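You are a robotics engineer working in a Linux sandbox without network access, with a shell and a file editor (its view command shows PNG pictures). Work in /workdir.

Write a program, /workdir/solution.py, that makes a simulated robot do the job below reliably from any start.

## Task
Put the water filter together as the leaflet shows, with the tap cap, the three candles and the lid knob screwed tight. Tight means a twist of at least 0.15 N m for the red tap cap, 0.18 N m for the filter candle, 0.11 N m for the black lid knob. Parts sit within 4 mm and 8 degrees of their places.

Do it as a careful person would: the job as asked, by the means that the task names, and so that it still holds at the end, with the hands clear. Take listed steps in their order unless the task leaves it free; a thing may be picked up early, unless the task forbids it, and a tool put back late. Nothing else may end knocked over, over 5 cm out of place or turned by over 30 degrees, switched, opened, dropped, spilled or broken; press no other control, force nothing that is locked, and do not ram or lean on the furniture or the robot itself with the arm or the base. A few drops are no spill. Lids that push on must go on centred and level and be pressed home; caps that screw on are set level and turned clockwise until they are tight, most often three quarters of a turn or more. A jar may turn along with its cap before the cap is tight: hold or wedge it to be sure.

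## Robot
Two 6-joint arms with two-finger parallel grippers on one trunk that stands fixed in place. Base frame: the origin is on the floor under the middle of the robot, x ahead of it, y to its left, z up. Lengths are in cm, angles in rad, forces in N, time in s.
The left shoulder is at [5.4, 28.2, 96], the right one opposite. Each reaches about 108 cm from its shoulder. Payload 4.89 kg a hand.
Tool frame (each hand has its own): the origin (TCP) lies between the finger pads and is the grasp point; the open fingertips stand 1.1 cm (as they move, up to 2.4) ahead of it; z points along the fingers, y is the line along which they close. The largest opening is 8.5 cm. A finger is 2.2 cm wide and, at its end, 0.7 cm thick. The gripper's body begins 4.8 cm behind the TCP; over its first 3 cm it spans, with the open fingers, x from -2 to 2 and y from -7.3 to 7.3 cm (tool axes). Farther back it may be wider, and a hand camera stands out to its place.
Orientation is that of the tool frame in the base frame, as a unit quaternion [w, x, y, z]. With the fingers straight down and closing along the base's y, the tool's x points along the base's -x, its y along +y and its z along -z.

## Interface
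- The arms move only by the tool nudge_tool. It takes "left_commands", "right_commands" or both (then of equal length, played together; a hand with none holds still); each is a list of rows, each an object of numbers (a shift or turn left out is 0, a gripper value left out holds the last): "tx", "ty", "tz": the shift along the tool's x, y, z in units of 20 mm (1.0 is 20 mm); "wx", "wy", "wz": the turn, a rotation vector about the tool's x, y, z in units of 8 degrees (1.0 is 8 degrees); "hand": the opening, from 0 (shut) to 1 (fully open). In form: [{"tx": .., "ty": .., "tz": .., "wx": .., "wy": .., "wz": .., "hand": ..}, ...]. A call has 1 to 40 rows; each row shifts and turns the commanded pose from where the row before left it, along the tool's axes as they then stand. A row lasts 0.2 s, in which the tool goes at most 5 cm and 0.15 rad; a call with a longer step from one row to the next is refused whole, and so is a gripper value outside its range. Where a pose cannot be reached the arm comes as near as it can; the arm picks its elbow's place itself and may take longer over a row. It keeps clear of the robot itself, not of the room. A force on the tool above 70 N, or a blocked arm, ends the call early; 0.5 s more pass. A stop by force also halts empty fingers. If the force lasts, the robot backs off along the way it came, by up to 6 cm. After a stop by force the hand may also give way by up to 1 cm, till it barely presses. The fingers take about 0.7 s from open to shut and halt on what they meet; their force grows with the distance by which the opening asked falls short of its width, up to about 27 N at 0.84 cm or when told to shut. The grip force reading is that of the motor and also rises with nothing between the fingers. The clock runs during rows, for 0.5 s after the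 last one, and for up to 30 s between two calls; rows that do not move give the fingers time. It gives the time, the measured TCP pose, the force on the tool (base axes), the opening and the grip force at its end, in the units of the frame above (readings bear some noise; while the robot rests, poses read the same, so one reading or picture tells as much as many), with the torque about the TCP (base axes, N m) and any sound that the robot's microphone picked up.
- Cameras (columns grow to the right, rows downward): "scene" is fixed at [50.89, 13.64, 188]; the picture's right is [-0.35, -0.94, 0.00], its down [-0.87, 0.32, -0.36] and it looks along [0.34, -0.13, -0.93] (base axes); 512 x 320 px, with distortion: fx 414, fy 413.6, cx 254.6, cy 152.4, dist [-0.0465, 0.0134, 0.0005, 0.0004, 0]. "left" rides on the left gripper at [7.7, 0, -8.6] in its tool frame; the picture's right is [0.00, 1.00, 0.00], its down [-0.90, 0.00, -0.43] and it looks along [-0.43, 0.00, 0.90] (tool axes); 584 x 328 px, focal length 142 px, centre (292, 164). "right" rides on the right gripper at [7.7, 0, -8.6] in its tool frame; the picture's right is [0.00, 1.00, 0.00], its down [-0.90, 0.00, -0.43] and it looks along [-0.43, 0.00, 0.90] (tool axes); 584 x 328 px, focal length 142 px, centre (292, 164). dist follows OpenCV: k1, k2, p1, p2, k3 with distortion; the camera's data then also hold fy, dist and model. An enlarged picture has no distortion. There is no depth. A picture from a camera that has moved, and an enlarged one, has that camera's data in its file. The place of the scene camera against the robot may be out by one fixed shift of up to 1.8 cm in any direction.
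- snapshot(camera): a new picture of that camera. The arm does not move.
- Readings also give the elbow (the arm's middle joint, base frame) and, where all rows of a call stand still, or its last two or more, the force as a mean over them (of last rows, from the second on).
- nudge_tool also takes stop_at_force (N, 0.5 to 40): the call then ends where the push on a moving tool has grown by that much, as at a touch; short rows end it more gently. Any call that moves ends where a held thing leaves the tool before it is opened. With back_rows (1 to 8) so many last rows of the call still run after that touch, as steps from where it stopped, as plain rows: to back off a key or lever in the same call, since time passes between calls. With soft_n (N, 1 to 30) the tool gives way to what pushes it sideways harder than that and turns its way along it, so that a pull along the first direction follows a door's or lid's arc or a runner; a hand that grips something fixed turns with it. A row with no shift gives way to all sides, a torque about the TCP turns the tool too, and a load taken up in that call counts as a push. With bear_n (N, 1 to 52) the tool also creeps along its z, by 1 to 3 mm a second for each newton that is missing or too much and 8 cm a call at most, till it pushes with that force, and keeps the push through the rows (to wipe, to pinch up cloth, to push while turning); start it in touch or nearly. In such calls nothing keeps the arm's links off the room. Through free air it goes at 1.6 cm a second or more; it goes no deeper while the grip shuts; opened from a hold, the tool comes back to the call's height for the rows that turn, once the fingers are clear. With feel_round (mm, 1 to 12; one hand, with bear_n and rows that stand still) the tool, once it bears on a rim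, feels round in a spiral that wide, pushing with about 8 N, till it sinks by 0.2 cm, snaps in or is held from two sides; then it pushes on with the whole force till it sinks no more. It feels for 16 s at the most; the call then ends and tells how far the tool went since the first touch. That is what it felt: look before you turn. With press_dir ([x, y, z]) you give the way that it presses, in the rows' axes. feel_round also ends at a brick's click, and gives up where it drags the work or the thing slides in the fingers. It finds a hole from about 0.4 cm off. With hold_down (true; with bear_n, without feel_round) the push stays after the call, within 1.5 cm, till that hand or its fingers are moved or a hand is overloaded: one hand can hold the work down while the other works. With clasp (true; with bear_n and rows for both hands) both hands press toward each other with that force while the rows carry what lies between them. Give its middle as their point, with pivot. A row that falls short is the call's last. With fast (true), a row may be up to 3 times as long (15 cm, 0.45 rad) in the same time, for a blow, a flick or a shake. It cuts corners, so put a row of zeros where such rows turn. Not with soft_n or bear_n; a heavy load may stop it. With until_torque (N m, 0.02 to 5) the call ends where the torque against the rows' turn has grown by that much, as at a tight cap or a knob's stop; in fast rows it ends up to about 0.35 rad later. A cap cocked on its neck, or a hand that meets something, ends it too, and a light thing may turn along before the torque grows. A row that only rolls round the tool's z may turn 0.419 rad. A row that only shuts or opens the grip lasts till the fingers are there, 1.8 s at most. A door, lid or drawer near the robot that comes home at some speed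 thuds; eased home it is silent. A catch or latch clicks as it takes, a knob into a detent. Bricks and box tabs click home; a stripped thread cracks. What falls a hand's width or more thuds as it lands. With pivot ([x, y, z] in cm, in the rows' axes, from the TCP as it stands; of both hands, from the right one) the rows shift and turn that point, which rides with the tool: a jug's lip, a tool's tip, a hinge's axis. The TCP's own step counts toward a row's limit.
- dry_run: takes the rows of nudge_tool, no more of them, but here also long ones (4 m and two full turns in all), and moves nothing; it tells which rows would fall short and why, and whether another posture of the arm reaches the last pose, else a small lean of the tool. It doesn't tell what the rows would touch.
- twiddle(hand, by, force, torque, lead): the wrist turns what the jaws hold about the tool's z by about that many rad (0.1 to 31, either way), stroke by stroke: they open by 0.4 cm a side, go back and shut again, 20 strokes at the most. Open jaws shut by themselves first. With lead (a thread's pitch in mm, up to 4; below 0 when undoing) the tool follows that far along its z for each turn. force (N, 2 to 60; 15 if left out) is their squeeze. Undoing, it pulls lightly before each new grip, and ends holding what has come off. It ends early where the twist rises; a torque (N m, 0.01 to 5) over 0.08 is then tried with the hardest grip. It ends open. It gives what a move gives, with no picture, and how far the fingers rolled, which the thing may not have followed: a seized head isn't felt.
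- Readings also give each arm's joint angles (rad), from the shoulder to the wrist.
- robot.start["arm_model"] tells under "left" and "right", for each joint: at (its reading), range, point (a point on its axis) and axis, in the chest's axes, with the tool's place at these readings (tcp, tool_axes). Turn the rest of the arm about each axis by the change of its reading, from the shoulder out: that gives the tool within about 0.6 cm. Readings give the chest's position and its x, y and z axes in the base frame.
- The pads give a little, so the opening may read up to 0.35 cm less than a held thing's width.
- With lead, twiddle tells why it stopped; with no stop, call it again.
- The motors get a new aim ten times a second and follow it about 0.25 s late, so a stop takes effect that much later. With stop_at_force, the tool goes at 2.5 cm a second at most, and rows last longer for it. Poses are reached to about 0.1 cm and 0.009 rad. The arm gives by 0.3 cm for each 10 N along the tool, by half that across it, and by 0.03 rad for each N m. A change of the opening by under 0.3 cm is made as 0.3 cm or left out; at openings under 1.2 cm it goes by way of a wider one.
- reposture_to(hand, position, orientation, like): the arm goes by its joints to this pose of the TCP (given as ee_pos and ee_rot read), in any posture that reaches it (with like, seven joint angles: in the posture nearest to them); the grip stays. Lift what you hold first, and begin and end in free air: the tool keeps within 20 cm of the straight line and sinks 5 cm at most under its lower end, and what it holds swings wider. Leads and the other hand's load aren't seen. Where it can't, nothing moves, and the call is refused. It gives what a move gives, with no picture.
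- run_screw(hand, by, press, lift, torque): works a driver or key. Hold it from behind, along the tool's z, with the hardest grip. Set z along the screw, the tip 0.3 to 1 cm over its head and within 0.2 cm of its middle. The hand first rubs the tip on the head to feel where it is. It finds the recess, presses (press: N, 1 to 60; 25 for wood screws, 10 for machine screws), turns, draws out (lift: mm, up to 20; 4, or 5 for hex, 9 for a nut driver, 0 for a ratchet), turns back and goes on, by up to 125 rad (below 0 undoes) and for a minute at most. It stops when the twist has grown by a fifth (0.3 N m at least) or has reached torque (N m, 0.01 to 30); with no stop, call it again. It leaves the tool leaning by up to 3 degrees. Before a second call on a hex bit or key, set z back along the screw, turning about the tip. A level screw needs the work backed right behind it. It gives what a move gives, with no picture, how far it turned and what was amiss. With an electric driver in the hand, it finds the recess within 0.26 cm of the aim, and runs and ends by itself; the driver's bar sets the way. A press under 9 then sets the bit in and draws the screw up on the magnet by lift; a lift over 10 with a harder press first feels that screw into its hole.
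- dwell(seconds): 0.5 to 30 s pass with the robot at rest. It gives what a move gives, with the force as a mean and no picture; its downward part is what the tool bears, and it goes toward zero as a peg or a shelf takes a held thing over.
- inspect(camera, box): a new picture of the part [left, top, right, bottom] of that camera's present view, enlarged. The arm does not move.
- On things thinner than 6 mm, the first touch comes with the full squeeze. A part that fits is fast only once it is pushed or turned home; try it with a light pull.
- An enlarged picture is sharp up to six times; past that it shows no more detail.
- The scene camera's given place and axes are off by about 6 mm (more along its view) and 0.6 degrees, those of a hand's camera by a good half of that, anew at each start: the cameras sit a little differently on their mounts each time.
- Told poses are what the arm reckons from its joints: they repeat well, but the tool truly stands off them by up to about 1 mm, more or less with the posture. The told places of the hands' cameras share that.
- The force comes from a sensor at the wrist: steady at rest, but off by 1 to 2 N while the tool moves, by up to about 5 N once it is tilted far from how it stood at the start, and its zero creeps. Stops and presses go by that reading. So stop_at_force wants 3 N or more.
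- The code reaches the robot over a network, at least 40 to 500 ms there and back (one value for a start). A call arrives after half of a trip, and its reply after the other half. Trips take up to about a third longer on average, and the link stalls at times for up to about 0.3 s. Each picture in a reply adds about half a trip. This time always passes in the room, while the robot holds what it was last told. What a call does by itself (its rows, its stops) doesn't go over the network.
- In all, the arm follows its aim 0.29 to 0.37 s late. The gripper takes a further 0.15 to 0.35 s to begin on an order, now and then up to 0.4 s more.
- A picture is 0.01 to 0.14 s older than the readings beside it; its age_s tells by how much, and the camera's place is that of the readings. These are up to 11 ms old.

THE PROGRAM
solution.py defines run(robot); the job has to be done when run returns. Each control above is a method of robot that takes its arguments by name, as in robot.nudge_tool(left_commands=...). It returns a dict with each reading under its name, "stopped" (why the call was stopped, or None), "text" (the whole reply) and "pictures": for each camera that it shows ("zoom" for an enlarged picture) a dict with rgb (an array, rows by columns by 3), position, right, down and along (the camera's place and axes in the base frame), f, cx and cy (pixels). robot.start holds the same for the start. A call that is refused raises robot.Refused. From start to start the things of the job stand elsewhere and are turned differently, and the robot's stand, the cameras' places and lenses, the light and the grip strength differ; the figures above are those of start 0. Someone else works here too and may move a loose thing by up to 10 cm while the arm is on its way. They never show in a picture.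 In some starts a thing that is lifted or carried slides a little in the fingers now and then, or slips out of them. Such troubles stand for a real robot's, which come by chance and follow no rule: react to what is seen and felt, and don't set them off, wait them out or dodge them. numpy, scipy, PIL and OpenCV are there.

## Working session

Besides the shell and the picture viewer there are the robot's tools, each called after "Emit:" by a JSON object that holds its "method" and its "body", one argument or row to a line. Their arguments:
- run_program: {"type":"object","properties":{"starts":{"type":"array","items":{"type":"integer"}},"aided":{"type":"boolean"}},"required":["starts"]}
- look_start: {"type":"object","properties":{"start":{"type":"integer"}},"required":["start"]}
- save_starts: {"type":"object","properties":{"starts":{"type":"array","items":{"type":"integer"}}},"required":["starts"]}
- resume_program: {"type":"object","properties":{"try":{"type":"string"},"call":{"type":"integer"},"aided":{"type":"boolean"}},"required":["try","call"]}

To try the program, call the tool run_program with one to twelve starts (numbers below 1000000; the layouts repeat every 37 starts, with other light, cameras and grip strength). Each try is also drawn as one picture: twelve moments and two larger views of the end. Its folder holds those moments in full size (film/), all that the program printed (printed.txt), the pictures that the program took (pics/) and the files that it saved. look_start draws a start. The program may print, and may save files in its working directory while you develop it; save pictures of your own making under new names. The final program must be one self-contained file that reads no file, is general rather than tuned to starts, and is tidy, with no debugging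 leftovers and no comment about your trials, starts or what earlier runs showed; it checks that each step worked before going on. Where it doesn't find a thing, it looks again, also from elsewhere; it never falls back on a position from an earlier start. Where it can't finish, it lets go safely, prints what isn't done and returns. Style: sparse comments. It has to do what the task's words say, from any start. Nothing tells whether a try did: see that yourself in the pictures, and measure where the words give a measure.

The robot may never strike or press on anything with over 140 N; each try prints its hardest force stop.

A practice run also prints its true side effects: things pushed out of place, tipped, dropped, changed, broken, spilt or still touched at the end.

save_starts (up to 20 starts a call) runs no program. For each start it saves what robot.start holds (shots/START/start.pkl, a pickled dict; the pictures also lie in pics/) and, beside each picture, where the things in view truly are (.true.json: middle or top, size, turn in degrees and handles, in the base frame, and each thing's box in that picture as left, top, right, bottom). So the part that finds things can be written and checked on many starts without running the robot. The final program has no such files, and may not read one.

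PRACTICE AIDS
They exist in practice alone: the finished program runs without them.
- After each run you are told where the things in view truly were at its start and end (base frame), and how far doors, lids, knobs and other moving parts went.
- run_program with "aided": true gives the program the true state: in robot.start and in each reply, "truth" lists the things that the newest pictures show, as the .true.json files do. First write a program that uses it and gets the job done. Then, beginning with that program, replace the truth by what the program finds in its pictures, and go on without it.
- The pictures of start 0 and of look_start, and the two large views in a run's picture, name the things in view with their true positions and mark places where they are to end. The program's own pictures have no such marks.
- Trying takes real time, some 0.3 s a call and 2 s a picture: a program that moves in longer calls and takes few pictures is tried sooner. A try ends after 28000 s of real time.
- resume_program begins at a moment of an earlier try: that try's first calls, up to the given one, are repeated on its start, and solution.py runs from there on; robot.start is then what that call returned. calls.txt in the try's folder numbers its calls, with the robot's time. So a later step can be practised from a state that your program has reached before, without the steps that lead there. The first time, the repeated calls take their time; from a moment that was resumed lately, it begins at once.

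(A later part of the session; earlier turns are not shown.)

```bash
cd /workdir && cat src/c_vision.py
```

```text
# ---------------------------------------------------------------- seeing

class View:
    """A picture, with the camera's corrected pose and the pose of the hand that carries it."""

    def __init__(self, picture, tool, opening, mount, table_colour=None):
        self.rgb = picture['rgb']
        self.size = np.array(self.rgb.shape[1::-1])
        self.f = picture['f']
        self.centre = np.array([picture['cx'], picture['cy']]) - .5
        self.tool, self.opening = tool, opening
        self.image = cv2.GaussianBlur(np.sqrt(self.rgb.astype(np.float32) + 6), (0, 0), 1)
        self.table_colour = table_colour
        self.masks = {}
        self.set_mount(mount)

    def set_mount(self, mount):
        self.eye, self.axes = self.tool[0] + self.tool[1] @ mount[0], self.tool[1] @ mount[1]

    def project(self, points):
        p = (points - self.eye) @ self.axes
        return self.centre + self.f * p[..., :2] / np.maximum(p[..., 2:], .01)

    def scale(self, point):
        """Pixels a cm at a point."""
        return self.f / max((point - self.eye) @ self.axes[:, 2], 1)

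    @staticmethod
    def sample(image, pixels):
        pixels = pixels.astype(np.float32)
        return cv2.remap(image, pixels[..., 0], pixels[..., 1], cv2.INTER_LINEAR)

    @cached_property
    def grain(self):
        """Edge direction (as a doubled angle), with a length near 1 on a clear edge."""
        gx, gy = (cv2.Sobel(self.image, cv2.CV_32F, *d, scale=1 / 8) for d in ((1, 0), (0, 1)))
        xx, yy, xy = (cv2.GaussianBlur((a * b).sum(2), (0, 0), .7) for a, b in ((gx, gx), (gy, gy), (gx, gy)))
        floor = 2 * np.median(xx + yy) + .08 ** 2
        return np.dstack([xx - yy, 2 * xy]) / (xx + yy + min(floor, .2 ** 2))[..., None]

    @cached_property
    def tones(self):
        """Redness, blueness and brightness as logarithms, all zero on the table."""
        r, g, b = 2 * np.log(self.image).transpose(2, 0, 1)
        tones = np.dstack([r - g, b - g, np.maximum(r, np.maximum(g, b))])
        return tones if self.table_colour is None else tones - np.float32(self.table_colour)

    def mask(self, colour):
        if colour not in self.masks:
            self.masks[colour] = COLOURS[colour](*self.tones.transpose(2, 0, 1)).astype(np.float32)
        return self.masks[colour]

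    def sees(self, points, others=()):
        """Which points lie in the picture and are hidden neither by the hand nor by the other bodies."""
        pixels = self.project(points)
        seen = ((pixels > 3) & (pixels < self.size - 4)).all(1)
        eye = (self.eye - self.tool[0]) @ self.tool[1]
        rays = (points - self.eye) @ self.tool[1] + 1e-9
        boxes = hand_boxes(self.opening)[:9, :, None] + np.array([-.08, .08])[:, None, None]
        t = (boxes - eye) / rays
        enter, leave = t.min(1).max(2), t.max(1).min(2)
        seen &= ~((enter < leave) & (leave > 0) & (enter < 1)).any(0)
        for other in others:
            if not other.shape.glass and seen.any():
                seen[seen] = ~other.shape.hides(other.local(points[seen]), other.local(self.eye))
        return seen


def above(value, level, width):
    return np.clip((value - level) / width + .5, 0, 1)


def within(value, low, high, width):
    return above(value, low, width) * above(-value, -high, width)


COLOURS = {
    'red': lambda r, b, v: above(r, .42, .15) * above(b, -.08, .1),
    'orange': lambda r, b, v: above(r, .36, .12) * above(-b, .1, .1),
    'yellow': lambda r, b, v: within(r, .12, .36, .08) * above(-b, .42, .15),
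    'blue': lambda r, b, v: above(b, .4, .15) * above(-r, .03, .1),
    'white': lambda r, b, v: within(b, .07, .4, .06) * within(r, -.03, .2, .06) * above(v, -.5, .3),
    'grey': lambda r, b, v: within(b, .1, .48, .08) * within(r, -.08, .2, .06),
    'steel': lambda r, b, v: COLOURS['grey'](r, b, v) - 3 * above(b, .68, .1),
    'black': lambda r, b, v: above(b, .05, .1) * above(-v, .45, .2) * within(r, -.15, .28, .1),
    'teal': lambda r, b, v: within(r, -.25, -.03, .04) * within(b, .03, .4, .06),
}


class Outline:
    """The edges and the coloured faces of a body that a view should show."""

    def __init__(self, view, body, others=(), pitch=6):
        shape, eye = body.shape, body.local(view.eye)
        step = pitch / view.scale(body.middle)
        points, tangents, weights, faces, colours = [], [], [], [], []

        def circle(radius, height, most):
            angles = np.linspace(0, 2 * np.pi, int(np.clip(2 * np.pi * radius / step, 12, most)), endpoint=False)
            return np.c_[radius * np.cos(angles), radius * np.sin(angles), 0 * angles + height]

        for i, (r, z) in enumerate(shape.profile):
            r0, z0 = shape.profile[max(i - 1, 0)]
            if shape.edges[i]:
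                points.append(circle(r, z, 90))
                tangents.append(np.cross(UP, points[-1]) / r)
                count = len(points[-1])
                weights.append(np.full(count, shape.edges[i] * min(r * 2 * np.pi / step / count, 1.5)))
            if r == r0 and z - z0 > .45 and span(eye) > 1.1 * r:
                count = int(np.clip((z - z0) * span(eye) / np.linalg.norm(eye) / step, 1, 25))
                heights = z0 + (z - z0) * (np.arange(count) + .5) / count
                for sign in (-1, 1):
                    side = heading(bearing(eye) + sign * np.arccos(r / span(eye))) * (r + .004)
                    points.append(side + heights[:, None] * UP)
                    tangents.append(np.tile(UP, (count, 1)))
                    weights.append(np.ones(count))
            if shape.colours[i]:
                for mix in (.35, .65):
                    faces.append(circle(r0 + mix * (r - r0) + .01, z0 + mix * (z - z0) + .01, 16))
                    colours += [shape.colours[i]] * len(faces[-1])
        count = sum(map(len, points))
        both = np.vstack(points + faces)
        open_ = np.ones(len(both), bool) if shape.glass else ~shape.hides(both, eye)
        both = body.world(both)
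        seen = open_ & view.sees(both, others)
        weights = np.concatenate(weights)
        self.view = view
        self.share = weights[seen[:count]].sum() / max(weights[open_[:count]].sum(), 1e-9)
        self.points, self.weights = both[:count][seen[:count]], weights[seen[:count]]
        self.faces, self.colours = both[count:][seen[count:]], np.array(colours)[seen[count:]]
        self.pixels = view.project(self.points)
        along = view.project(self.points + .01 * np.vstack(tangents)[seen[:count]] @ body.rot.T) - self.pixels
        self.normals = along[:, ::-1] * [1, -1] / (np.linalg.norm(along, axis=1)[:, None] + 1e-12)

    def score(self, shifts=np.zeros((1, 3))):
        """For each shift of the body, how well edges and colours agree with the picture (0 to 1 each)."""
        view = self.view
        if len(self.points) < 8:
            return np.zeros(len(shifts)), np.zeros(len(shifts))
        nx, ny = self.normals.T
        grain = view.sample(view.grain, view.project(self.points + shifts[:, None]))
        edge = (grain * np.c_[nx * nx - ny * ny, 2 * nx * ny]).sum(2) @ self.weights / self.weights.sum()
        shares = [view.sample(view.mask(c), view.project(self.faces[self.colours == c] + shifts[:, None])).mean(1)
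                  for c in set(self.colours) if (self.colours == c).sum() > 2]
        return np.maximum(edge, 0), np.mean(shares, 0) if shares else np.full(len(shifts), .5)

    def match(self, reach):
        """For each point: how far off the nearest edge lies, how sure that is, and its pixels a cm of shift."""
        view, normals = self.view, self.normals
        steps = np.arange(-reach - 1, reach + 1.01, .5)
        line = self.pixels[:, None] + steps[:, None] * normals[:, None]
        along = (normals[:, ::-1] * [1, -1])[:, None]
        tones = sum(view.sample(view.image, line + k * along) for k in (-1.5, 0, 1.5)) / 3
        slope = np.linalg.norm(tones[:, 2:] - tones[:, :-2], axis=2)
        before, here, after, steps = slope[:, :-2], slope[:, 1:-1], slope[:, 2:], steps[2:-2]
        merit = ((here >= before) & (here >= after)) * here / (here + .4) * np.exp(-.5 * (steps / (.6 * reach)) ** 2)
        best = np.arange(len(merit)), merit.argmax(1)
        a, b, c = before[best], here[best], after[best]
        offsets = steps[best[1]] + np.clip(.25 * (a - c) / np.minimum(a - 2 * b + c, -1e-6), -.5, .5)
        sure = (merit[best] > 0) * b * b / (b * b + .3 ** 2) * self.weights
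        p = (self.points - view.eye) @ view.axes
        rates = np.c_[normals, -(normals * p[:, :2]).sum(1) / p[:, 2]] * view.f / p[:, 2:] @ view.axes.T
        return offsets, sure, rates


def robust_step(jacobian, offsets, sure, prior, stiffness, width):
    """A least-squares step that gives little weight to stray edges and is drawn to the prior."""
    step = np.zeros(jacobian.shape[1])
    for _ in range(4):
        weights = sure / (1 + ((offsets - jacobian @ step) / width) ** 2) / 8
        weighted = jacobian.T * weights
        step = np.linalg.solve(weighted @ jacobian + np.diag(stiffness), weighted @ offsets + stiffness * prior)
    return step


FLAT = (3, 3, 1e-3, 1e-4, 1e-4, .5)
FREE = (3, 3, 3, .3, .3, .5)


def fit(views, body, others=(), slack=FLAT, axes=np.eye(3), reach=.3):
    """Moves the body onto its edges. slack: how far it may shift and turn, along and about the given axes."""
    moved, stiffness = np.zeros(6), 1 / np.array(slack, float) ** 2
    for share in (1, .7, .45, .3, .15, 0):
        rows = []
        for view in views:
            outline = Outline(view, body, others)
            if len(outline.points) >= 8:
                pixels = max(3, share * reach * view.scale(body.middle))
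                offsets, sure, rates = outline.match(pixels)
                rows.append((np.c_[rates @ axes, np.cross(outline.points - body.middle, rates) @ axes], offsets, sure,
                             np.full(len(sure), pixels / 3)))
        if not rows:
            break
        jacobian, offsets, sure, width = (np.concatenate(part) for part in zip(*rows))
        step = robust_step(jacobian, offsets, sure, -moved, stiffness, width)
        moved += step
        middle = body.middle + axes @ step[:3]
        body.rot = turn(axes @ step[3:]) @ body.rot
        body.pos += middle - body.middle
    return body


def merit(edge, colour, weight=.75):
    return edge * (1 - weight + weight * colour)


def quality(view, body, others=(), weight=.75):
    """How well the picture bears the body out, and how much of it is in sight. weight is that of the colours."""
    outline = Outline(view, body, others)
    return float(merit(*outline.score(), weight)[0]), outline.share


def brightness(view, body, others):
    """How bright the picture is where the faces of the body should show."""
    faces = Outline(view, body, others).faces
    return view.sample(view.tones, view.project(faces)[None])[0, :, 2].mean() if len(faces) else 0.


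def slide(view, body, radius, others=(), plane=np.eye(3)[:2]):
    """Shifts the body to where it agrees best with the picture, within a radius."""
    step = max(2 / view.scale(body.middle), radius / 20)
    grid = np.arange(-np.ceil(radius / step), np.ceil(radius / step) + .1) * step
    shifts = np.stack(np.meshgrid(grid, grid), -1).reshape(-1, 2) @ plane
    body.pos += shifts[merit(*Outline(view, body, others, 8).score(shifts), .3).argmax()]
    return body


def refine(view, body, radius, others=(), plane=np.eye(3)[:2], **options):
    """The body as the picture has it: close to where it was, unless it fits clearly better farther off."""
    seeds = body.copy(), slide(view, body.copy(), radius, others, plane)
    guesses = [fit([view], seed, others, **options) for seed in seeds]
    (near, near_share), (far, far_share) = (quality(view, guess, others, .3) for guess in guesses)
    return (guesses[1], far, far_share) if far > near + .03 else (guesses[0], near, near_share)


def search(view, kind, ground, area, count=4, postures=(np.eye(3),)):
    """The best bodies of a kind in an area (x0, x1, y0, y1), as (quality, body), best first.

    ground gives the height of the surface at any places.
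    """
    step, side = .3, 24
    xs, ys = (low + step * np.arange(np.ceil((high - low) / step / side) * side) for low, high in (area[:2], area[2:]))
    places = np.stack(np.meshgrid(xs, ys, 0, indexing='ij'), -1)[:, :, 0]
    places[..., 2] = ground(places)
    scores = np.zeros((len(postures), len(xs), len(ys)))
    for k, i, j in product(range(len(postures)), range(0, len(xs), side), range(0, len(ys), side)):
        tile, centre = places[i:i + side, j:j + side], places[i + side // 2, j + side // 2]
        outline = Outline(view, resting(kind, centre, postures[k]), pitch=8)
        if outline.share > .25:
            scores[k, i:i + side, j:j + side] = merit(*outline.score(tile.reshape(-1, 3) - centre)).reshape(side, side)
    best = scores.max(0)
    peaks = np.argwhere((best == maximum_filter(best, 9)) & (best > .05))
    found = []
    for i, j in sorted(peaks, key=lambda p: -best[tuple(p)])[:count]:
        body = fit([view], slide(view, resting(kind, places[i, j], postures[scores[:, i, j].argmax()]), .6))
        value, share = quality(view, body)
        found.append((value * min(1, share / .6), body))
    return sorted(found, key=lambda f: -f[0])


def locate(views, body, others):
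    """The body as two pictures have it, as (quality, body): level as it is, unless it fits clearly better otherwise."""
    found = []
    for first, second in (views, views[::-1]):
        level = slide(first, body.copy(), 2.5, others)
        lifted = slide(second, level.copy(), 3, others, np.array([unit(level.middle - first.eye), np.zeros(3)]))
        for guess, slack, doubt in ((level, FLAT, 0), (lifted, FREE, .04)):
            fit(views, guess, others, slack)
            values, shares = np.transpose([quality(view, guess, others) for view in views])
            found.append((values @ shares / max(shares.sum(), .8) - doubt, guess))
    return max(found, key=lambda f: f[0])


def identify(views, guesses, others):
    """The best of the guesses as (quality, body). The likeliest are also tried leaning, as if propped on something."""
    found = [locate(views, guess, others) for guess in guesses]
    for count in (3, 1):
        for (_, body), way in product(sorted(found, key=lambda f: -f[0])[:count], np.arange(4) * np.pi / 2):
            lean = turn((.1 if body.shape.small else .04) * count * heading(bearing(body.rot[:, 2]) + way))
            propped = resting(body.kind, np.r_[body.middle[:2], body.bottom], lean @ body.rot)
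            value, guess = locate(views, propped, others)
            found.append((value - .04, guess))
    return max(found, key=lambda f: f[0])


def bore_shows(views, body, others):
    """Above 0 if the pictures show a bore in the body's foot, below 0 if they show a plain face there."""
    evidence = 0.
    for view in views:
        squareness = unit(body.pos - view.eye) @ body.rot[:, 2]
        if squareness > .25:
            bore = slide(view, Body(f'{body.kind} bore', body.pos, body.rot), .35, others, body.rot.T[:2])
            value, share = quality(view, bore, others, 0)
            evidence += squareness * share * (value - .6)
    return evidence


def fit_roughly(view, body, others):
    """The body as one picture has it, from a camera whose place may be well off."""
    seeds = [slide(view, Body(body.kind, body.pos + height * UP), 3, others) for height in np.linspace(-1.2, 1.2, 7)]
    guesses = [fit([view], seed, others, (3, 3, 1) + FLAT[3:]) for seed in seeds]
    return max(guesses, key=lambda guess: quality(view, guess, others, .3)[0])


def calibrate(views, body, others, mount):
    """The camera's mount, and the body's place, that make all views of the body agree."""
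    moved, stiffness = np.zeros(9), 1 / np.array([.4] * 3 + [.008] * 3 + [3, 3, .3]) ** 2
    for reach in (None, .4, .3, .2, .12, .08, 0, 0):
        rows = []
        for view in views:
            view.set_mount(mount)
            seen = fit_roughly(view, body, others) if reach is None else body
            outline = Outline(view, seen, others)
            if len(outline.points) >= 8:
                pixels = max(3, (reach or 0) * view.scale(body.middle))
                offsets, sure, rates = outline.match(pixels)
                axes = view.tool[1]
                rows.append((np.c_[-rates @ axes, -np.cross(outline.points - view.eye, rates) @ axes, rates],
                             offsets + rates @ (seen.pos - body.pos), sure,
                             np.full(len(sure), pixels / 3 if seen is body else 20)))
        if not rows:
            break
        jacobian, offsets, sure, width = (np.concatenate(part) for part in zip(*rows))
        step = robust_step(jacobian, offsets, sure, -moved, stiffness, width)
        moved += step
        mount = mount[0] + step[:3], turn(step[3:6]) @ mount[1]
        body.pos += step[6:]
    for view in views:
        view.set_mount(mount)
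    return mount
```

```bash
cd /workdir && cat src/d_arm.py
```

```text
# ---------------------------------------------------------------- moving

CAMERA = np.array([7.7, 0, -8.63]), turn([0, -.4445, 0]) @ turn([0, 0, np.pi / 2])
FULL_OPENING = 8.5
JOINT_HOUSING = np.array([5.5 * heading(a * np.pi / 4) - 3 * UP for a in range(8)] + [-6 * UP])
ROW = 'tx', 'ty', 'tz', 'wx', 'wy', 'wz', 'hand'


def tool_axes(yaw, tilt):
    """Fingers down, leaning by tilt toward the direction yaw; they close across that direction."""
    return turn(yaw * UP) @ turn([0, -tilt, 0]) @ np.diag([-1., 1, -1])


def yaw_of(rot):
    return np.arctan2(-rot[0, 1], rot[1, 1])


def blend(a, b, shares):
    """Poses between two others; the hand never turns by way of facing backward."""
    yaws = yaw_of(a[1]), yaw_of(b[1])
    rests = turn(-yaws[0] * UP) @ a[1], turn(-yaws[1] * UP) @ b[1]
    lean = turn_of(rests[1] @ rests[0].T)
    return [(a[0] + s * (b[0] - a[0]), turn((yaws[0] + s * (yaws[1] - yaws[0])) * UP) @ turn(s * lean) @ rests[0])
            for s in shares]


def turn_between(a, b):
    yaw = yaw_of(b[1]) - yaw_of(a[1])
    return abs(yaw) + np.linalg.norm(turn_of(b[1].T @ turn(yaw * UP) @ a[1]))


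def raised(pose, height):
    return pose[0] + height * UP, pose[1]


def turned(pose, centre, angle):
    """The pose swung round an upright axis."""
    rot = turn(angle * UP)
    return centre + rot @ (pose[0] - centre), rot @ pose[1]


def pose_gap(a, b):
    return np.linalg.norm(a[0] - b[0]) + 10 * np.linalg.norm(turn_of(a[1].T @ b[1]))


def hand_points(opening):
    """Points over the gripper's surface, closer together on the fingers."""
    points = []
    for i, (low, high) in enumerate(hand_boxes(opening)):
        pitch = .6 if i in (0, 1, 4, 5) else 1.6 if i != 10 else 4
        grid = np.stack(np.meshgrid(*(np.linspace(a, b, int((b - a) / pitch) + 2) for a, b in zip(low, high))), -1)
        grid = grid.reshape(-1, 3)
        points.append(grid[((grid == low) | (grid == high)).any(1)])
    return np.vstack(points)


class Arm:
    def __init__(self, robot, side):
        self.robot, self.side = robot, side
        self.reply = robot.start
        self.aim = self.reading()
        self.offset = np.zeros(3)
        self.asked = FULL_OPENING
        self.mount = CAMERA
        self.table_colour = None
        self.shift = np.zeros(3)
        self.load = None
        self.found = {}
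        picture = robot.start['pictures'][side]
        self.lens = picture['f'], np.array([picture['cx'], picture['cy']]), np.array(picture['rgb'].shape[1::-1])
        model = robot.start['arm_model'][side]
        points, across, tcp = np.array(model['point']), np.array(model['axis'][1]), np.array(model['tcp'])
        self.shoulder = points[0] + robot.start['chest position']
        self.inset = (tcp - points[0]) @ across
        hand, ahead = tcp - points[5], model['tool_axes'][2]
        self.wrist = hand @ ahead, np.linalg.norm(np.cross(hand, ahead))
        self.length = sum(np.linalg.norm(np.cross(points[b] - points[a], across)) for a, b in ((1, 3), (3, 4)))

    def told(self, name):
        return np.array(self.reply[f'{self.side}_{name}'], float)

    def reading(self):
        return self.told('ee_pos'), Rotation.from_quat(np.roll(self.told('ee_rot'), -1)).as_matrix()

    @property
    def pose(self):
        pos, rot = self.reading()
        return pos + self.offset, rot

    @property
    def commanded(self):
        return self.aim[0] + self.offset, self.aim[1]

    @property
    def opening(self):
        return float(self.told('opening'))

    def facing(self, point):
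        """The direction in which the arm stretches to reach a point."""
        way = point - self.shoulder
        return bearing(way) - np.arcsin(self.inset / span(way))

    def wrist_joints(self, pose):
        pos, rot = pose
        last = pos - self.wrist[0] * rot[:, 2]
        across = heading(self.facing(last) + np.pi / 2)
        middle = last - self.wrist[1] * unit(np.cross(rot[:, 2], across))
        return np.array([middle - self.inset * across, middle, last])

    def spare_reach(self, pose):
        """How much farther the elbow could stretch at this pose."""
        return self.length - np.linalg.norm(self.wrist_joints(pose)[0] - self.shoulder)

    def placed(self, points, pose):
        """Where points of the hand, and the underside of the wrist, stand at a pose."""
        return np.vstack([points @ pose[1].T + pose[0], *(joint + JOINT_HOUSING for joint in self.wrist_joints(pose))])

    def ask(self, control, **arguments):
        try:
            return getattr(self.robot, control)(**arguments)
        except self.robot.Refused as refusal:
            raise Trouble(refusal)

    def send(self, rows, **options):
        self.reply = self.ask('nudge_tool', **{f'{self.side}_commands': rows}, **options)
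        return self.reply['stopped']

    def follow(self, poses, opening=None, trust=0., **options):
        """Runs through the poses, one a row, and returns why it stopped early, if it did.

        trust is how far the commanded pose is then taken to be the measured one.
        """
        if opening is not None:
            self.asked = opening
        steps = []
        for a, b in zip([self.commanded] + poses, poses):
            count = 1 + int(max(np.linalg.norm(b[0] - a[0]) / 4.5, np.linalg.norm(turn_of(a[1].T @ b[1])) / .147))
            steps += blend(a, b, np.arange(1, count + 1) / count)
        for first in range(0, len(steps), 40):
            path, rows = [self.aim], []
            for target, axes in steps[first:first + 40]:
                pos, rot = path[-1]
                # rows count in hundredths of a cm and of a degree; what is left over goes into the next row
                shift = np.round((target - self.offset - pos) @ rot, 2)
                twist = np.round(turn_of(rot.T @ axes) / DEG, 2)
                rows.append(dict(zip(ROW, map(float, np.r_[shift / 2, twist / 8, self.asked / FULL_OPENING]))))
                path.append((pos + rot @ shift, rot @ turn(twist * DEG)))
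            stopped = self.send(rows, **options)
            here = self.reading()
            if stopped and 'as far along' in stopped:
                passed = [pose for a, b in zip(path, path[1:]) for pose in blend(a, b, np.linspace(0, 1, 11))]
                self.aim = min(passed, key=lambda pose: pose_gap(pose, here))
            elif stopped or trust and pose_gap(path[-1], here) > .4:
                self.aim = here
            else:
                self.aim = blend(path[-1], here, [trust])[0]
            if stopped:
                return stopped
        return None

    def move(self, *poses, opening=None, step=3., **options):
        """Goes through the poses, easing in and out; step is the most cm a row."""
        path = [self.commanded, *poses]
        rows = [max(np.linalg.norm(b[0] - a[0]) / step, turn_between(a, b) / .13, 1e-6) for a, b in zip(path, path[1:])]
        ends = np.r_[0, np.cumsum(rows)]
        count = int(np.ceil(ends[-1])) + (0 if 'stop_at_force' in options else 3)
        pace = np.ones(count) if 'stop_at_force' in options else np.minimum(np.minimum(
            np.arange(1, count + 1) / 2, np.arange(count, 0, -1) / 4), 1)
        marks = np.cumsum(pace) / pace.sum() * ends[-1]
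        legs = np.clip(np.searchsorted(ends, marks - 1e-9) - 1, 0, len(rows) - 1)
        return self.follow([blend(path[i], path[i + 1], [(m - ends[i]) / rows[i]])[0] for i, m in zip(legs, marks)],
                           opening, **options)

    def creep(self, pose, force=4, trust=0., step=.4):
        """Goes slowly to a pose. Returns whether it met something on the way."""
        stopped = self.move(pose, step=step, stop_at_force=force, trust=trust)
        if stopped and 'as much as was asked' not in stopped:
            raise Trouble(stopped)
        return bool(stopped)

    def bear(self, force, seconds):
        """Presses straight down with a force, and eases off again."""
        down = [float(c) for c in -self.aim[1][2]]
        self.follow([self.commanded] * int(seconds * 5), bear_n=force, press_dir=down, trust=1)
        self.creep(raised(self.commanded, -1), 3)

    def twist(self, centre):
        """The torque on the resting hand about an upright axis, in N m."""
        torques = []
        for _ in range(2):
            self.reply = self.ask('dwell', seconds=.5)
            torques.append(self.told('ft_torque') + np.cross(self.pose[0] - centre, self.told('mean force')) / 100)
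        return np.mean(torques, 0)[2]

    def grip(self, opening):
        self.asked = opening
        self.send([{'hand': opening / FULL_OPENING}])
        return self.opening

    def picture(self, box):
        shot = self.ask('inspect', camera=self.side, box=[int(b) for b in box])['pictures']['zoom']
        rot = Rotation.from_matrix(np.c_[shot['right'], shot['down'], shot['along']] @ CAMERA[1].T).as_matrix()
        pos = np.array(shot['position']) - rot @ CAMERA[0]
        self.offset = np.clip(pos - self.reading()[0], -.25, .25) + self.shift
        return View(shot, (pos + self.shift, rot), self.opening, self.mount, self.table_colour)

    def look(self, *bodies, margin=1.):
        """An enlarged picture that holds these bodies."""
        f, centre, size = self.lens
        pos, rot = self.pose
        points = np.vstack([b.world(heading(a) * (b.shape.radius + margin) + z * UP)[None] for b in bodies
                            for a in np.arange(12) * np.pi / 6 for z in (-margin / 2, b.shape.height + margin / 2)])
        points = ((points - pos) @ rot - self.mount[0]) @ self.mount[1]
        pixels = np.clip(centre + f * points[:, :2] / np.maximum(points[:, 2:], .5), 0, size)
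        low, high = pixels.min(0), pixels.max(0)
        half = size / 2 * np.clip(((high - low) / size).max(), 1 / 6, 1)
        middle = np.clip((low + high) / 2, half, size - half)
        return self.picture(np.r_[middle - half, middle + half])

    def hold(self, body, pose=None):
        pos, rot = pose or self.pose
        self.load = Body(body.kind, (body.pos - pos) @ rot, rot.T @ body.rot)

    def held(self, pose=None):
        """The held part as it stands with the hand at a pose."""
        pos, rot = pose or self.pose
        return Body(self.load.kind, pos + rot @ self.load.pos, rot @ self.load.rot)

    def pose_for(self, place, near, axis=UP):
        """The pose, much like near, in which the held part has its foot at place and stands along axis."""
        rot = swing(near @ self.load.rot[:, 2], axis) @ near
        return place - rot @ self.load.pos, rot
```

```bash
cd /workdir && sed -n 1,420p src/e_job.py
```

```text
# ---------------------------------------------------------------- the job

class Grip:
    """How a part is held: the width, the radius at which that lies, and how low the fingertips come."""

    def __init__(self, width, tips, gap=1.8, radius=0., floor=None, shut=0., tilt_cost=3):
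        self.width, self.tips, self.gap, self.radius, self.floor, self.shut = width, tips, gap, radius, floor, shut
        self.tilt_cost = tilt_cost

    def pose(self, body, yaw, tilt, side=0):
        rot, lean = tool_axes(yaw, tilt), swing(UP, body.rot[:, 2])
        back = .5 * min(1, tilt / (25 * DEG))
        floor = body.ground + .08 - body.pos[2] if self.floor is None else self.floor
        height = max(self.tips, floor + (1.1 - back) * np.sin(tilt))
        point = height * UP + side * self.radius * rot[:, 1] - rot @ [back, 0, finger_tip(self.width)]
        return body.pos + lean @ point, lean @ rot


class LowGrip(Grip):
    """A hold on a fallen part, across it or by its ends. The fingertips stay off the table, also once it is tipped."""

    def __init__(self, body, by_ends=False, along=0.):
        usual = GRIPS[body.kind]
        super().__init__(body.shape.height if by_ends else usual.width, 0, 1.2, shut=0 if by_ends else usual.shut)
        self.by_ends, self.along = by_ends, along

    def pose(self, body, yaw, tilt, side=0):
        if not body.head_down:
            yaw += wrap(bearing(body.rot[:, 2]) + self.by_ends * np.pi / 2 - yaw, np.pi)
        length = 2 * body.shape.radius if body.head_down or self.by_ends else body.shape.height
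        rot = tool_axes(yaw, tilt)
        ahead = min(max(length / 2 - .15 - 1.1 * np.cos(tilt), 0), .9 * np.sin(tilt))
        down = min(.9 * np.cos(tilt), body.middle[2] - body.bottom - .1 - 1.1 * abs(np.sin(tilt)))
        point = body.middle + self.along * body.rot[:, 2] + ahead * heading(yaw) - down * UP
        return point - rot[:, 2] * finger_tip(self.width), rot


class Seat:
    """Where a part goes: how high over the foot of its base.

    Above that place it first meets the base at entry. The hand brings it down to short, or at least to caught,
    from where it finds its own way. If there is a torque it is screwed in until that rises, then on in steps of snug.
    """

    def __init__(self, side, base, height, entry, short=0., caught=.25, torque=0., snug=0., press=4.):
        self.side, self.base, self.height = side, base, height
        self.entry, self.short, self.caught = entry, short, caught
        self.torque, self.snug, self.press = torque, snug, press

    def place(self, base, above=0.):
        return base.pos + (self.height + above) * UP


GRIPS = {
    'pin': Grip(1.2, 2.1),
    'cap': Grip(3.1, 1.0),
    'cartridge': Grip(4.5, 4.4),
    'plate': Grip(.5, 1.5, gap=1.2, radius=6.84, floor=1.45),
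    'washer': Grip(3.0, -.05, gap=1.4, shut=2.4, tilt_cost=9),
    'candle': Grip(3.6, 4.2),
    'ring': Grip(.73, .4, radius=7.53, floor=.3),
    'upper tank': Grip(.3, 7.3, radius=7.35),
    'sieve': Grip(1.6, .5, floor=.48),
    'lid': Grip(2.6, 1.7, floor=1.7),
    'knob': Grip(3.2, .5, floor=.3),
}
SEATS = {
    'pin': Seat('right', 'tap', .5, 2.4, short=.6, caught=2),
    'cap': Seat('right', 'tap', 1.38, 2.5, short=.78, caught=1.4, torque=.15, snug=22 * DEG),
    'cartridge': Seat('right', 'tank', 3.4, 1.1, short=.7, caught=.95),
    'plate': Seat('left', 'tank', 11.7, .8),
    'washer': Seat('left', 'stud', 0, 2, short=1.2, caught=1.92),
    'candle': Seat('right', 'stud', .5, 1.5, short=.8, caught=1.2, torque=.18, snug=8 * DEG),
    'ring': Seat('left', 'plate', 1.3, 1.8, short=1.45, caught=1.7),
    'upper tank': Seat('right', 'plate', 2.18, .92),
    'sieve': Seat('right', 'upper tank', 8.6, 1.4),
    'lid': Seat('left', 'sieve', 1.08, .7),
    'knob': Seat('right', 'lid', 2.8, 1.4, short=.5, caught=1, torque=.11, snug=14 * DEG, press=12),
}
STEPS = [kind for kind in SEATS for _ in range(3 if SEATS[kind].base == 'stud' else 1)]
LEAST_QUALITY = {'tank': .42, 'plate': .7, 'sieve': .5, 'ring': .5, 'upper tank': .3, 'lid': .45, 'cartridge': .5,
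                 'cap': .4, 'pin': .3, 'candle': .38, 'knob': .42, 'washer': .42}
CARRIERS = {'stud': 'plate', 'tap': 'tank'}
FLOORS = {'tank': 3.4, 'plate': 1.3, 'sieve': .33, 'lid': 1.3}
WIDE_BOX, NARROW_BOX = (142, 0, 442, 168), (188, 75, 396, 192)
RACK_HEIGHT = 1.3
TAP_RADIUS, TAP_FOOT = 11.92, 4.1
STUD_RADIUS, PLATE_DRAG = 4.0, 5 * DEG
TIP, YAWS = 35 * DEG, np.arange(-160, 161, 20) * DEG
STROKE, THREAD = 90 * DEG, 4 * 360 * DEG
SOFTNESS = .055
SURE = .38
ATTEMPTS = 5


class Job:
    def __init__(self, robot):
        self.left, self.right = Arm(robot, 'left'), Arm(robot, 'right')
        self.active = None
        self.loose, self.built = [], []
        self.rack = 0.
        self.grip = self.origin = self.let_go = None
        self.done = self.failures = 0

    # ---- the room

    def bodies(self, *without):
        return [b for b in self.built + self.loose if b not in without]

    def part(self, kind):
        parts = [b for b in self.loose if b.kind == kind]
        if not parts:
            raise Trouble(f'cannot find the {kind}')
        return parts[0]

    def fixed(self, *kinds):
        return [b for b in self.built if b.kind in kinds]

    def forget(self, body):
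        self.loose = [b for b in self.loose if b is not body]

    def ground(self, places):
        """How high the surface lies on which something would come to rest."""
        heights = np.full(places.shape[:-1], TABLE)
        for body in self.bodies():
            if body.kind in FLOORS:
                over = span(places - body.pos) < body.shape.radius - .5
                heights = np.maximum(heights, over * (body.pos[2] + FLOORS[body.kind]))
        return heights

    @staticmethod
    def crowding(points, bodies):
        """A cost that grows as the points, or the room straight above them, come near the bodies."""
        cost = 0.
        for body in bodies:
            near = (span(points - body.middle) < body.spread + 1.5) & (points[:, 2] < body.top + 1.5)
            if near.any():
                room = body.distance(points[near]).min()
                cost += 3 * max(0, 1.2 - room) + 30 * max(0, .3 - room)
        return cost

    def strain(self, arm, points, pose, body, rise=4):
        """A cost for a hand at a body: near other parts, the table or the leaflet, or at the end of its reach."""
        spare = min(arm.spare_reach(pose), arm.spare_reach(raised(pose, rise)))
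        if spare < .7 or abs(yaw_of(pose[1]) - arm.facing(pose[0])) > 160 * DEG:
            return np.inf
        points = arm.placed(points, pose)
        beyond = (points[:, 0] - .3 * (points[:, 2] - TABLE)).max() - max(100, body.middle[0] + body.spread + 2)
        low = points[(points - pose[0]) @ pose[1][:, 2] < -4, 2].min() - TABLE
        limits = .3 * max(0, 3 - spare) + max(0, beyond) + 3 * max(0, 2.5 - low)
        return self.crowding(points, self.bodies(body)) + limits

    def lift(self, arm, points, pose, margin):
        """How far the hand has to rise from a pose for its points to stand clear over everything."""
        points = arm.placed(points, pose)
        floor = np.full(len(points), TABLE)
        for body in self.bodies():
            over = span(points - body.middle) < body.spread + margin
            floor[over] = np.maximum(floor[over], body.top)
        return max(0, (floor + margin - points[:, 2]).max())

    def travel(self, arm, goal, opening=None, margin=1.5):
        """Takes the hand and its load to a pose, by the lowest way that passes over everything."""
        self.use(arm)
        start = arm.pose
        points = np.vstack([hand_points(arm.opening), hand_points(opening or arm.opening)])[::2]
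        if arm.load:
            rims = [heading(a) * r + z * UP for a in np.arange(24) * np.pi / 12 for z in (0, arm.load.shape.height)
                    for r in (arm.load.shape.radius, arm.load.shape.radius / 2)]
            points = np.vstack([points, arm.load.world(np.array(rims))])
        count = int(span(goal[0] - start[0]) / 1.5 + turn_between(start, goal) / .12) + 3
        poses = blend(start, goal, np.linspace(0, 1, count))
        lifts = np.array([self.lift(arm, points, pose, margin) for pose in poses])
        for i in range(count):
            for j in range(i + 2, count):
                lifts[i:j + 1] = np.maximum(lifts[i:j + 1], np.linspace(lifts[i], lifts[j], j + 1 - i))
        path = [raised(pose, lift) for pose, lift in zip(poses, lifts)]
        step = 2.2 if arm.load else 3.5
        stopped = lifts[0] > .5 and arm.move(path[0], step=step)
        stopped = stopped or arm.move(*path[1:], opening=opening, step=step, trust=.25)
        if stopped:
            raise Trouble(stopped)
        if lifts[-1] > .05 and arm.creep(goal, 6):
            raise Trouble('the hand met something on its way down')

    def use(self, arm):
        """Gives one arm the room: the other draws back."""
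        other, self.active = self.active, arm
        if other is not None and other is not arm:
            self.park(other)
            self.active = arm

    def park(self, arm):
        self.active = arm
        self.travel(arm, (np.array([52, .85 * arm.shoulder[1], TABLE + 34]), tool_axes(0, 0)))

    # ---- finding

    def missing(self):
        have = [b.kind for b in self.bodies()]
        return [kind for kind in LEAST_QUALITY if have.count(kind) < max(STEPS.count(kind), 1)]

    def survey(self, first):
        """Looks down from one high stand after another while a part is missing. Yields (arm, views, area)."""
        stands = [(72, -24, 0), (74, 24, 0), (82, -40, .5), (84, 38, -.3), (78, -8, -.5), (78, 8, .5)]
        if first is self.left:
            stands[:2] = stands[1::-1]
        for x, y, yaw in stands:
            if not self.missing():
                return
            arm = self.left if y > 0 else self.right
            self.travel(arm, (np.array([x, y, TABLE + 38]), tool_axes(yaw, 12 * DEG)), opening=0.)
            if arm.table_colour is None:
                view = arm.picture(WIDE_BOX)
                spots = np.array([(x + a, y + b * np.sign(y), TABLE) for a in range(-8, 20) for b in range(-25, 15)])
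                arm.table_colour = np.median(view.sample(view.tones, view.project(spots[view.sees(spots)])[None])[0], 0)
            yield arm, [arm.picture(WIDE_BOX), arm.picture(NARROW_BOX)], (x - 22, 112, y - 38, y + 34)

    def find_all(self):
        """Finds the parts as they have been laid out."""
        sightings = []
        for arm, views, area in self.survey(self.right):
            doubt = 1 if sightings else 1.3
            for kind, view in product(self.missing(), views):
                height = TABLE + RACK_HEIGHT * (kind == 'washer')
                sightings += [(value, body, view, arm) for value, body in search(view, kind, lambda _: height, area, 6)]
            for value, body, view, arm in sorted(sightings, key=lambda s: (-s[1].shape.radius, -s[0])):
                others = self.bodies()
                if (body.kind in self.missing() and value > doubt * LEAST_QUALITY[body.kind]
                        and quality(view, body, others)[1] > .4
                        and all(span(body.pos - b.pos) > body.shape.radius + b.shape.radius - 1 for b in others)):
                    self.note('found', body.kind, body.pos, value)
                    self.loose.append(body)
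                    arm.found[body] = view

    def find_again(self, first):
        """Finds parts that have been moved or dropped, however they have come to lie."""
        ruled_out = []
        for arm, views, area in self.survey(first):
            self.forget_gone(views[0], self.loose)
            for kind in self.missing():
                postures = SHAPES[kind].postures
                sightings = [s for view in views for s in search(view, kind, self.ground, area, 8, postures)]
                self.note('sightings', kind, [(round(v, 2), b.middle, round(b.lean / DEG)) for v, b in sorted(sightings, key=lambda s: -s[0])])
                for value, body in sorted(sightings, key=lambda s: -s[0]):
                    likely = value > .7 * LEAST_QUALITY[kind] and self.apart(body, self.bodies() + ruled_out)
                    if likely and kind in self.missing() and not self.examine(arm, body):
                        ruled_out.append(body)

    @staticmethod
    def apart(body, others):
        return all(np.linalg.norm(body.middle - b.middle) > 2.2 for b in others if b.shape.small == body.shape.small)

    def forget_gone(self, view, bodies):
        """Forgets those bodies that the picture does not show where they stood, and returns them."""
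        gone = []
        for body in bodies:
            _, value, share = refine(view, body, .6, self.bodies(body))
            self.note('around', body.kind, value, share)
            if share > .7 and value < .25:
                gone.append(body)
                self.forget(body)
        return gone

    def examine(self, arm, body):
        """Looks from two sides at how a part lies. Returns whether it is there.

        Of its kind it will be taken first if it lies on another part, else last.
        """
        kind, others, views = body.kind, self.bodies(), []
        self.loose.append(body)
        for swivel in (-.9, .9):
            self.visit(arm, body, 15 + body.spread, swivel, 30 * DEG, views)
            views.append(arm.look(body, margin=3))
        self.forget(body)
        place = np.r_[body.middle[:2], self.ground(body.middle)]
        guesses = [resting(kind, place, rot) for rot in body.shape.postures]
        if kind == 'washer':
            guesses.append(Body(kind, np.r_[place[:2], TABLE + RACK_HEIGHT]))
        value, body = identify(views, guesses, others)
        if f'{kind} bore' in SHAPES:
            reverse = locate(views, resting(kind, place, body.rot * [-1, 1, -1]), others)[1]
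            self.note('bore', bore_shows(views, body, others), bore_shows(views, reverse, others))
            body = max(body, reverse, key=lambda guess: bore_shows(views, guess, others))
        self.note('examine', views[0], body, others, value, body.middle)
        self.note('examine2', views[1], body, others)
        if value < LEAST_QUALITY[kind] or body.bottom < TABLE - .45 or not self.apart(body, others):
            return False
        body.ground = self.ground(body.middle)
        self.loose.insert(0 if body.ground > TABLE else len(self.loose), body)
        return True

    def viewpoint(self, arm, body, distance, swivel=0., tilt=10 * DEG, unlike=()):
        """A pose from which the camera has the body in the free part of its picture, unlike some earlier views."""
        points = hand_points(FULL_OPENING)
        screens = [b for b in self.bodies(body) if not b.shape.glass] if body in self.loose else []
        swivels = [share * swivel for share in (1, .8, .6, .3, 0)] + [-1.3, 1.3, -1.8, 1.8, 0]
        for yaw, lean in product(swivels, [tilt, *np.arange(0, 46, 5) * DEG]):
            rot = tool_axes(arm.facing(body.pos) + yaw, lean)
            pose = body.middle - distance * rot @ [-np.sin(.2), 0, np.cos(.2)] - rot @ CAMERA[0], rot
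            pose = raised(pose, max(body.top + 6 - pose[0][2], self.lift(arm, points, pose, 3)))
            eye = pose[0] + rot @ CAMERA[0]
            if (arm.spare_reach(pose) > 1.5
                    and all(unit(eye - body.middle) @ unit(v.eye - body.middle) < .85 for v in unlike)
                    and not any(b.shape.hides(b.local(body.middle[None]), b.local(eye))[0] for b in screens)):
                break
        return pose

    def visit(self, arm, body, *where):
        self.travel(arm, self.viewpoint(arm, body, *where), opening=FULL_OPENING)

    def calibrate(self, arm, kind):
        """Finds how the camera really sits, from views of one part with the hand turned and tilted."""
        self.find_all()
        body, views = self.part(kind), []
        for distance, swivel, tilt in ((24, -1.1, 10), (21, 0, 35 - 3 * self.failures), (24, 1.1, 10), (21, 0, 0)):
            self.visit(arm, body, distance, swivel, tilt * DEG)
            views.append(arm.look(body, margin=2))
        guess = body.copy()
        mount = calibrate(views, guess, self.bodies(body), CAMERA)
        values = [quality(view, guess, self.bodies(body), .3)[0] for view in views]
        self.note('calibrate', kind, mount[0] - CAMERA[0], guess.pos, np.array(values))
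        if min(values) < .68 - .06 * self.failures or abs(guess.pos[2] - TABLE) > .3 + .1 * self.failures:
            self.forget(body)
            raise Trouble(f'the views of the {kind} do not agree')
        arm.mount, arm.shift = mount, (TABLE - guess.pos[2]) * UP
        arm.offset, body.pos = arm.offset + arm.shift, guess.pos + arm.shift
        for other in self.loose:
            if other in arm.found and other is not body:
                arm.found[other].set_mount(mount)
                fit([arm.found[other]], slide(arm.found[other], other, 1.2))
                self.note('again', other.kind, other.pos)

    def measure(self, arm, body, radius=1., slack=FLAT, least_share=.2, held=False):
        """Fits the body to a new picture. Returns whether it is there, or None if too little of it is in sight."""
        view = arm.look(body, margin=radius + .6)
        others = self.bodies(body) + ([arm.held(view.tool)] if arm.load and not held else [])
        guess, value, share = refine(view, body, radius, others, slack=slack)
        self.note('measure', view, guess, others, value, share, guess.pos - body.pos)
        if share < least_share:
            return None
        if value > SURE * (.8 if body.shape.glass else 1):
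            body.pos, body.rot = guess.pos, guess.rot
            return True
        return False

    def track(self, arm, base, radius, **options):
        """Measures a part of the filter; what is built on it and under it follows."""
        before = base.pos
        seen = self.measure(arm, base, radius, **options)
        after, base.pos = base.pos, before
        if base.kind == 'stud':
            self.turn_plate(base, after)
            base.pos = after
        else:
            self.shift_filter(after - before)
        return seen

    def turn_plate(self, stud, place):
        """Notes that the plate has turned, so that this stud lies toward a place."""
        centre = self.fixed('plate')[0].pos
        spin = turn((bearing(place - centre) - bearing(stud.pos - centre)) * UP)
        for body in self.fixed('stud', 'washer', 'candle'):
            body.pos = centre + spin @ (body.pos - centre)

    def shift_filter(self, shift):
        for body in self.built:
            body.pos = body.pos + shift

    @staticmethod
    def align(view, carrier, bodies, reach):
        """Swings the bodies round their carrier to where they agree best with the picture."""
        def swung(angle):
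            return [Body(b.kind, carrier.pos + turn(angle * UP) @ (b.pos - carrier.pos)) for b in bodies]

        def agreement(group):
            return sum(np.prod(quality(view, b, [carrier] + [o for o in group if o is not b])) for b in group)

        for body, best in zip(bodies, max(map(swung, np.arange(-reach, reach, 1.5 * DEG)), key=agreement)):
            body.pos = best.pos
        return bodies

    def find_studs(self, arm, plate):
        floor = plate.pos + FLOORS['plate'] * UP
        studs = [Body('stud', floor + STUD_RADIUS * heading(k * 120 * DEG)) for k in range(3)]
        return self.align(arm.look(plate), plate, studs, 60 * DEG)

    def plate_turn(self, spoke):
        """How far the plate has to turn for one stud to point away from the tap once a candle has dragged it."""
        tank, tap = self.fixed('tank', 'tap')
        return wrap(bearing(tank.pos - tap.pos) + PLATE_DRAG - bearing(spoke), 120 * DEG)

    def find_filter(self, arm):
        """Looks for the filter from high up: where it stands, and how its tap and its studs are turned."""
        top = max(self.fixed('tank', 'plate', 'upper tank', 'sieve', 'lid'), key=lambda b: b.top)
        self.visit(arm, top, 32, .5 * (-1) ** self.failures * min(self.failures, 1))
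        x, y, z = top.pos
        found = search(arm.look(top, margin=11), top.kind, lambda _: z, (x - 12, x + 12, y - 12, y + 12))
        self.note('filter', top.kind, top.pos, [(round(v, 2), b.pos) for v, b in found])
        if not found or found[0][0] < .6 * LEAST_QUALITY[top.kind]:
            raise Trouble('cannot find the filter')
        shift = found[0][1].pos - top.pos
        self.shift_filter(shift)
        if span(shift) > 2:
            self.visit(arm, top, 32)
        if top.kind in CARRIERS.values():
            self.track(arm, top, .8)
            view = arm.look(self.fixed('tank')[0], top, margin=6)
            self.align(view, self.fixed('tank')[0], self.fixed('tap', 'pin', 'cap'), 80 * DEG)
            self.align(view, top, self.fixed('stud', 'washer', 'candle'), 60 * DEG)

    def look_at(self, arm, base):
        """Takes a close look at the part of the filter on which the next one goes."""
        whole = self.fixed('plate')[0] if base.kind == 'stud' else base
        for swivel in (0, .7, -.7):
            self.visit(arm, whole, {'tap': 17, 'tank': 27, 'upper tank': 25}.get(whole.kind, 21), swivel)
            if self.track(arm, whole, 1.2) and (base is whole or self.track(arm, base, .8) is not False):
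                return
            self.find_filter(arm)
        raise Trouble(f'cannot make out the {base.kind}')
```

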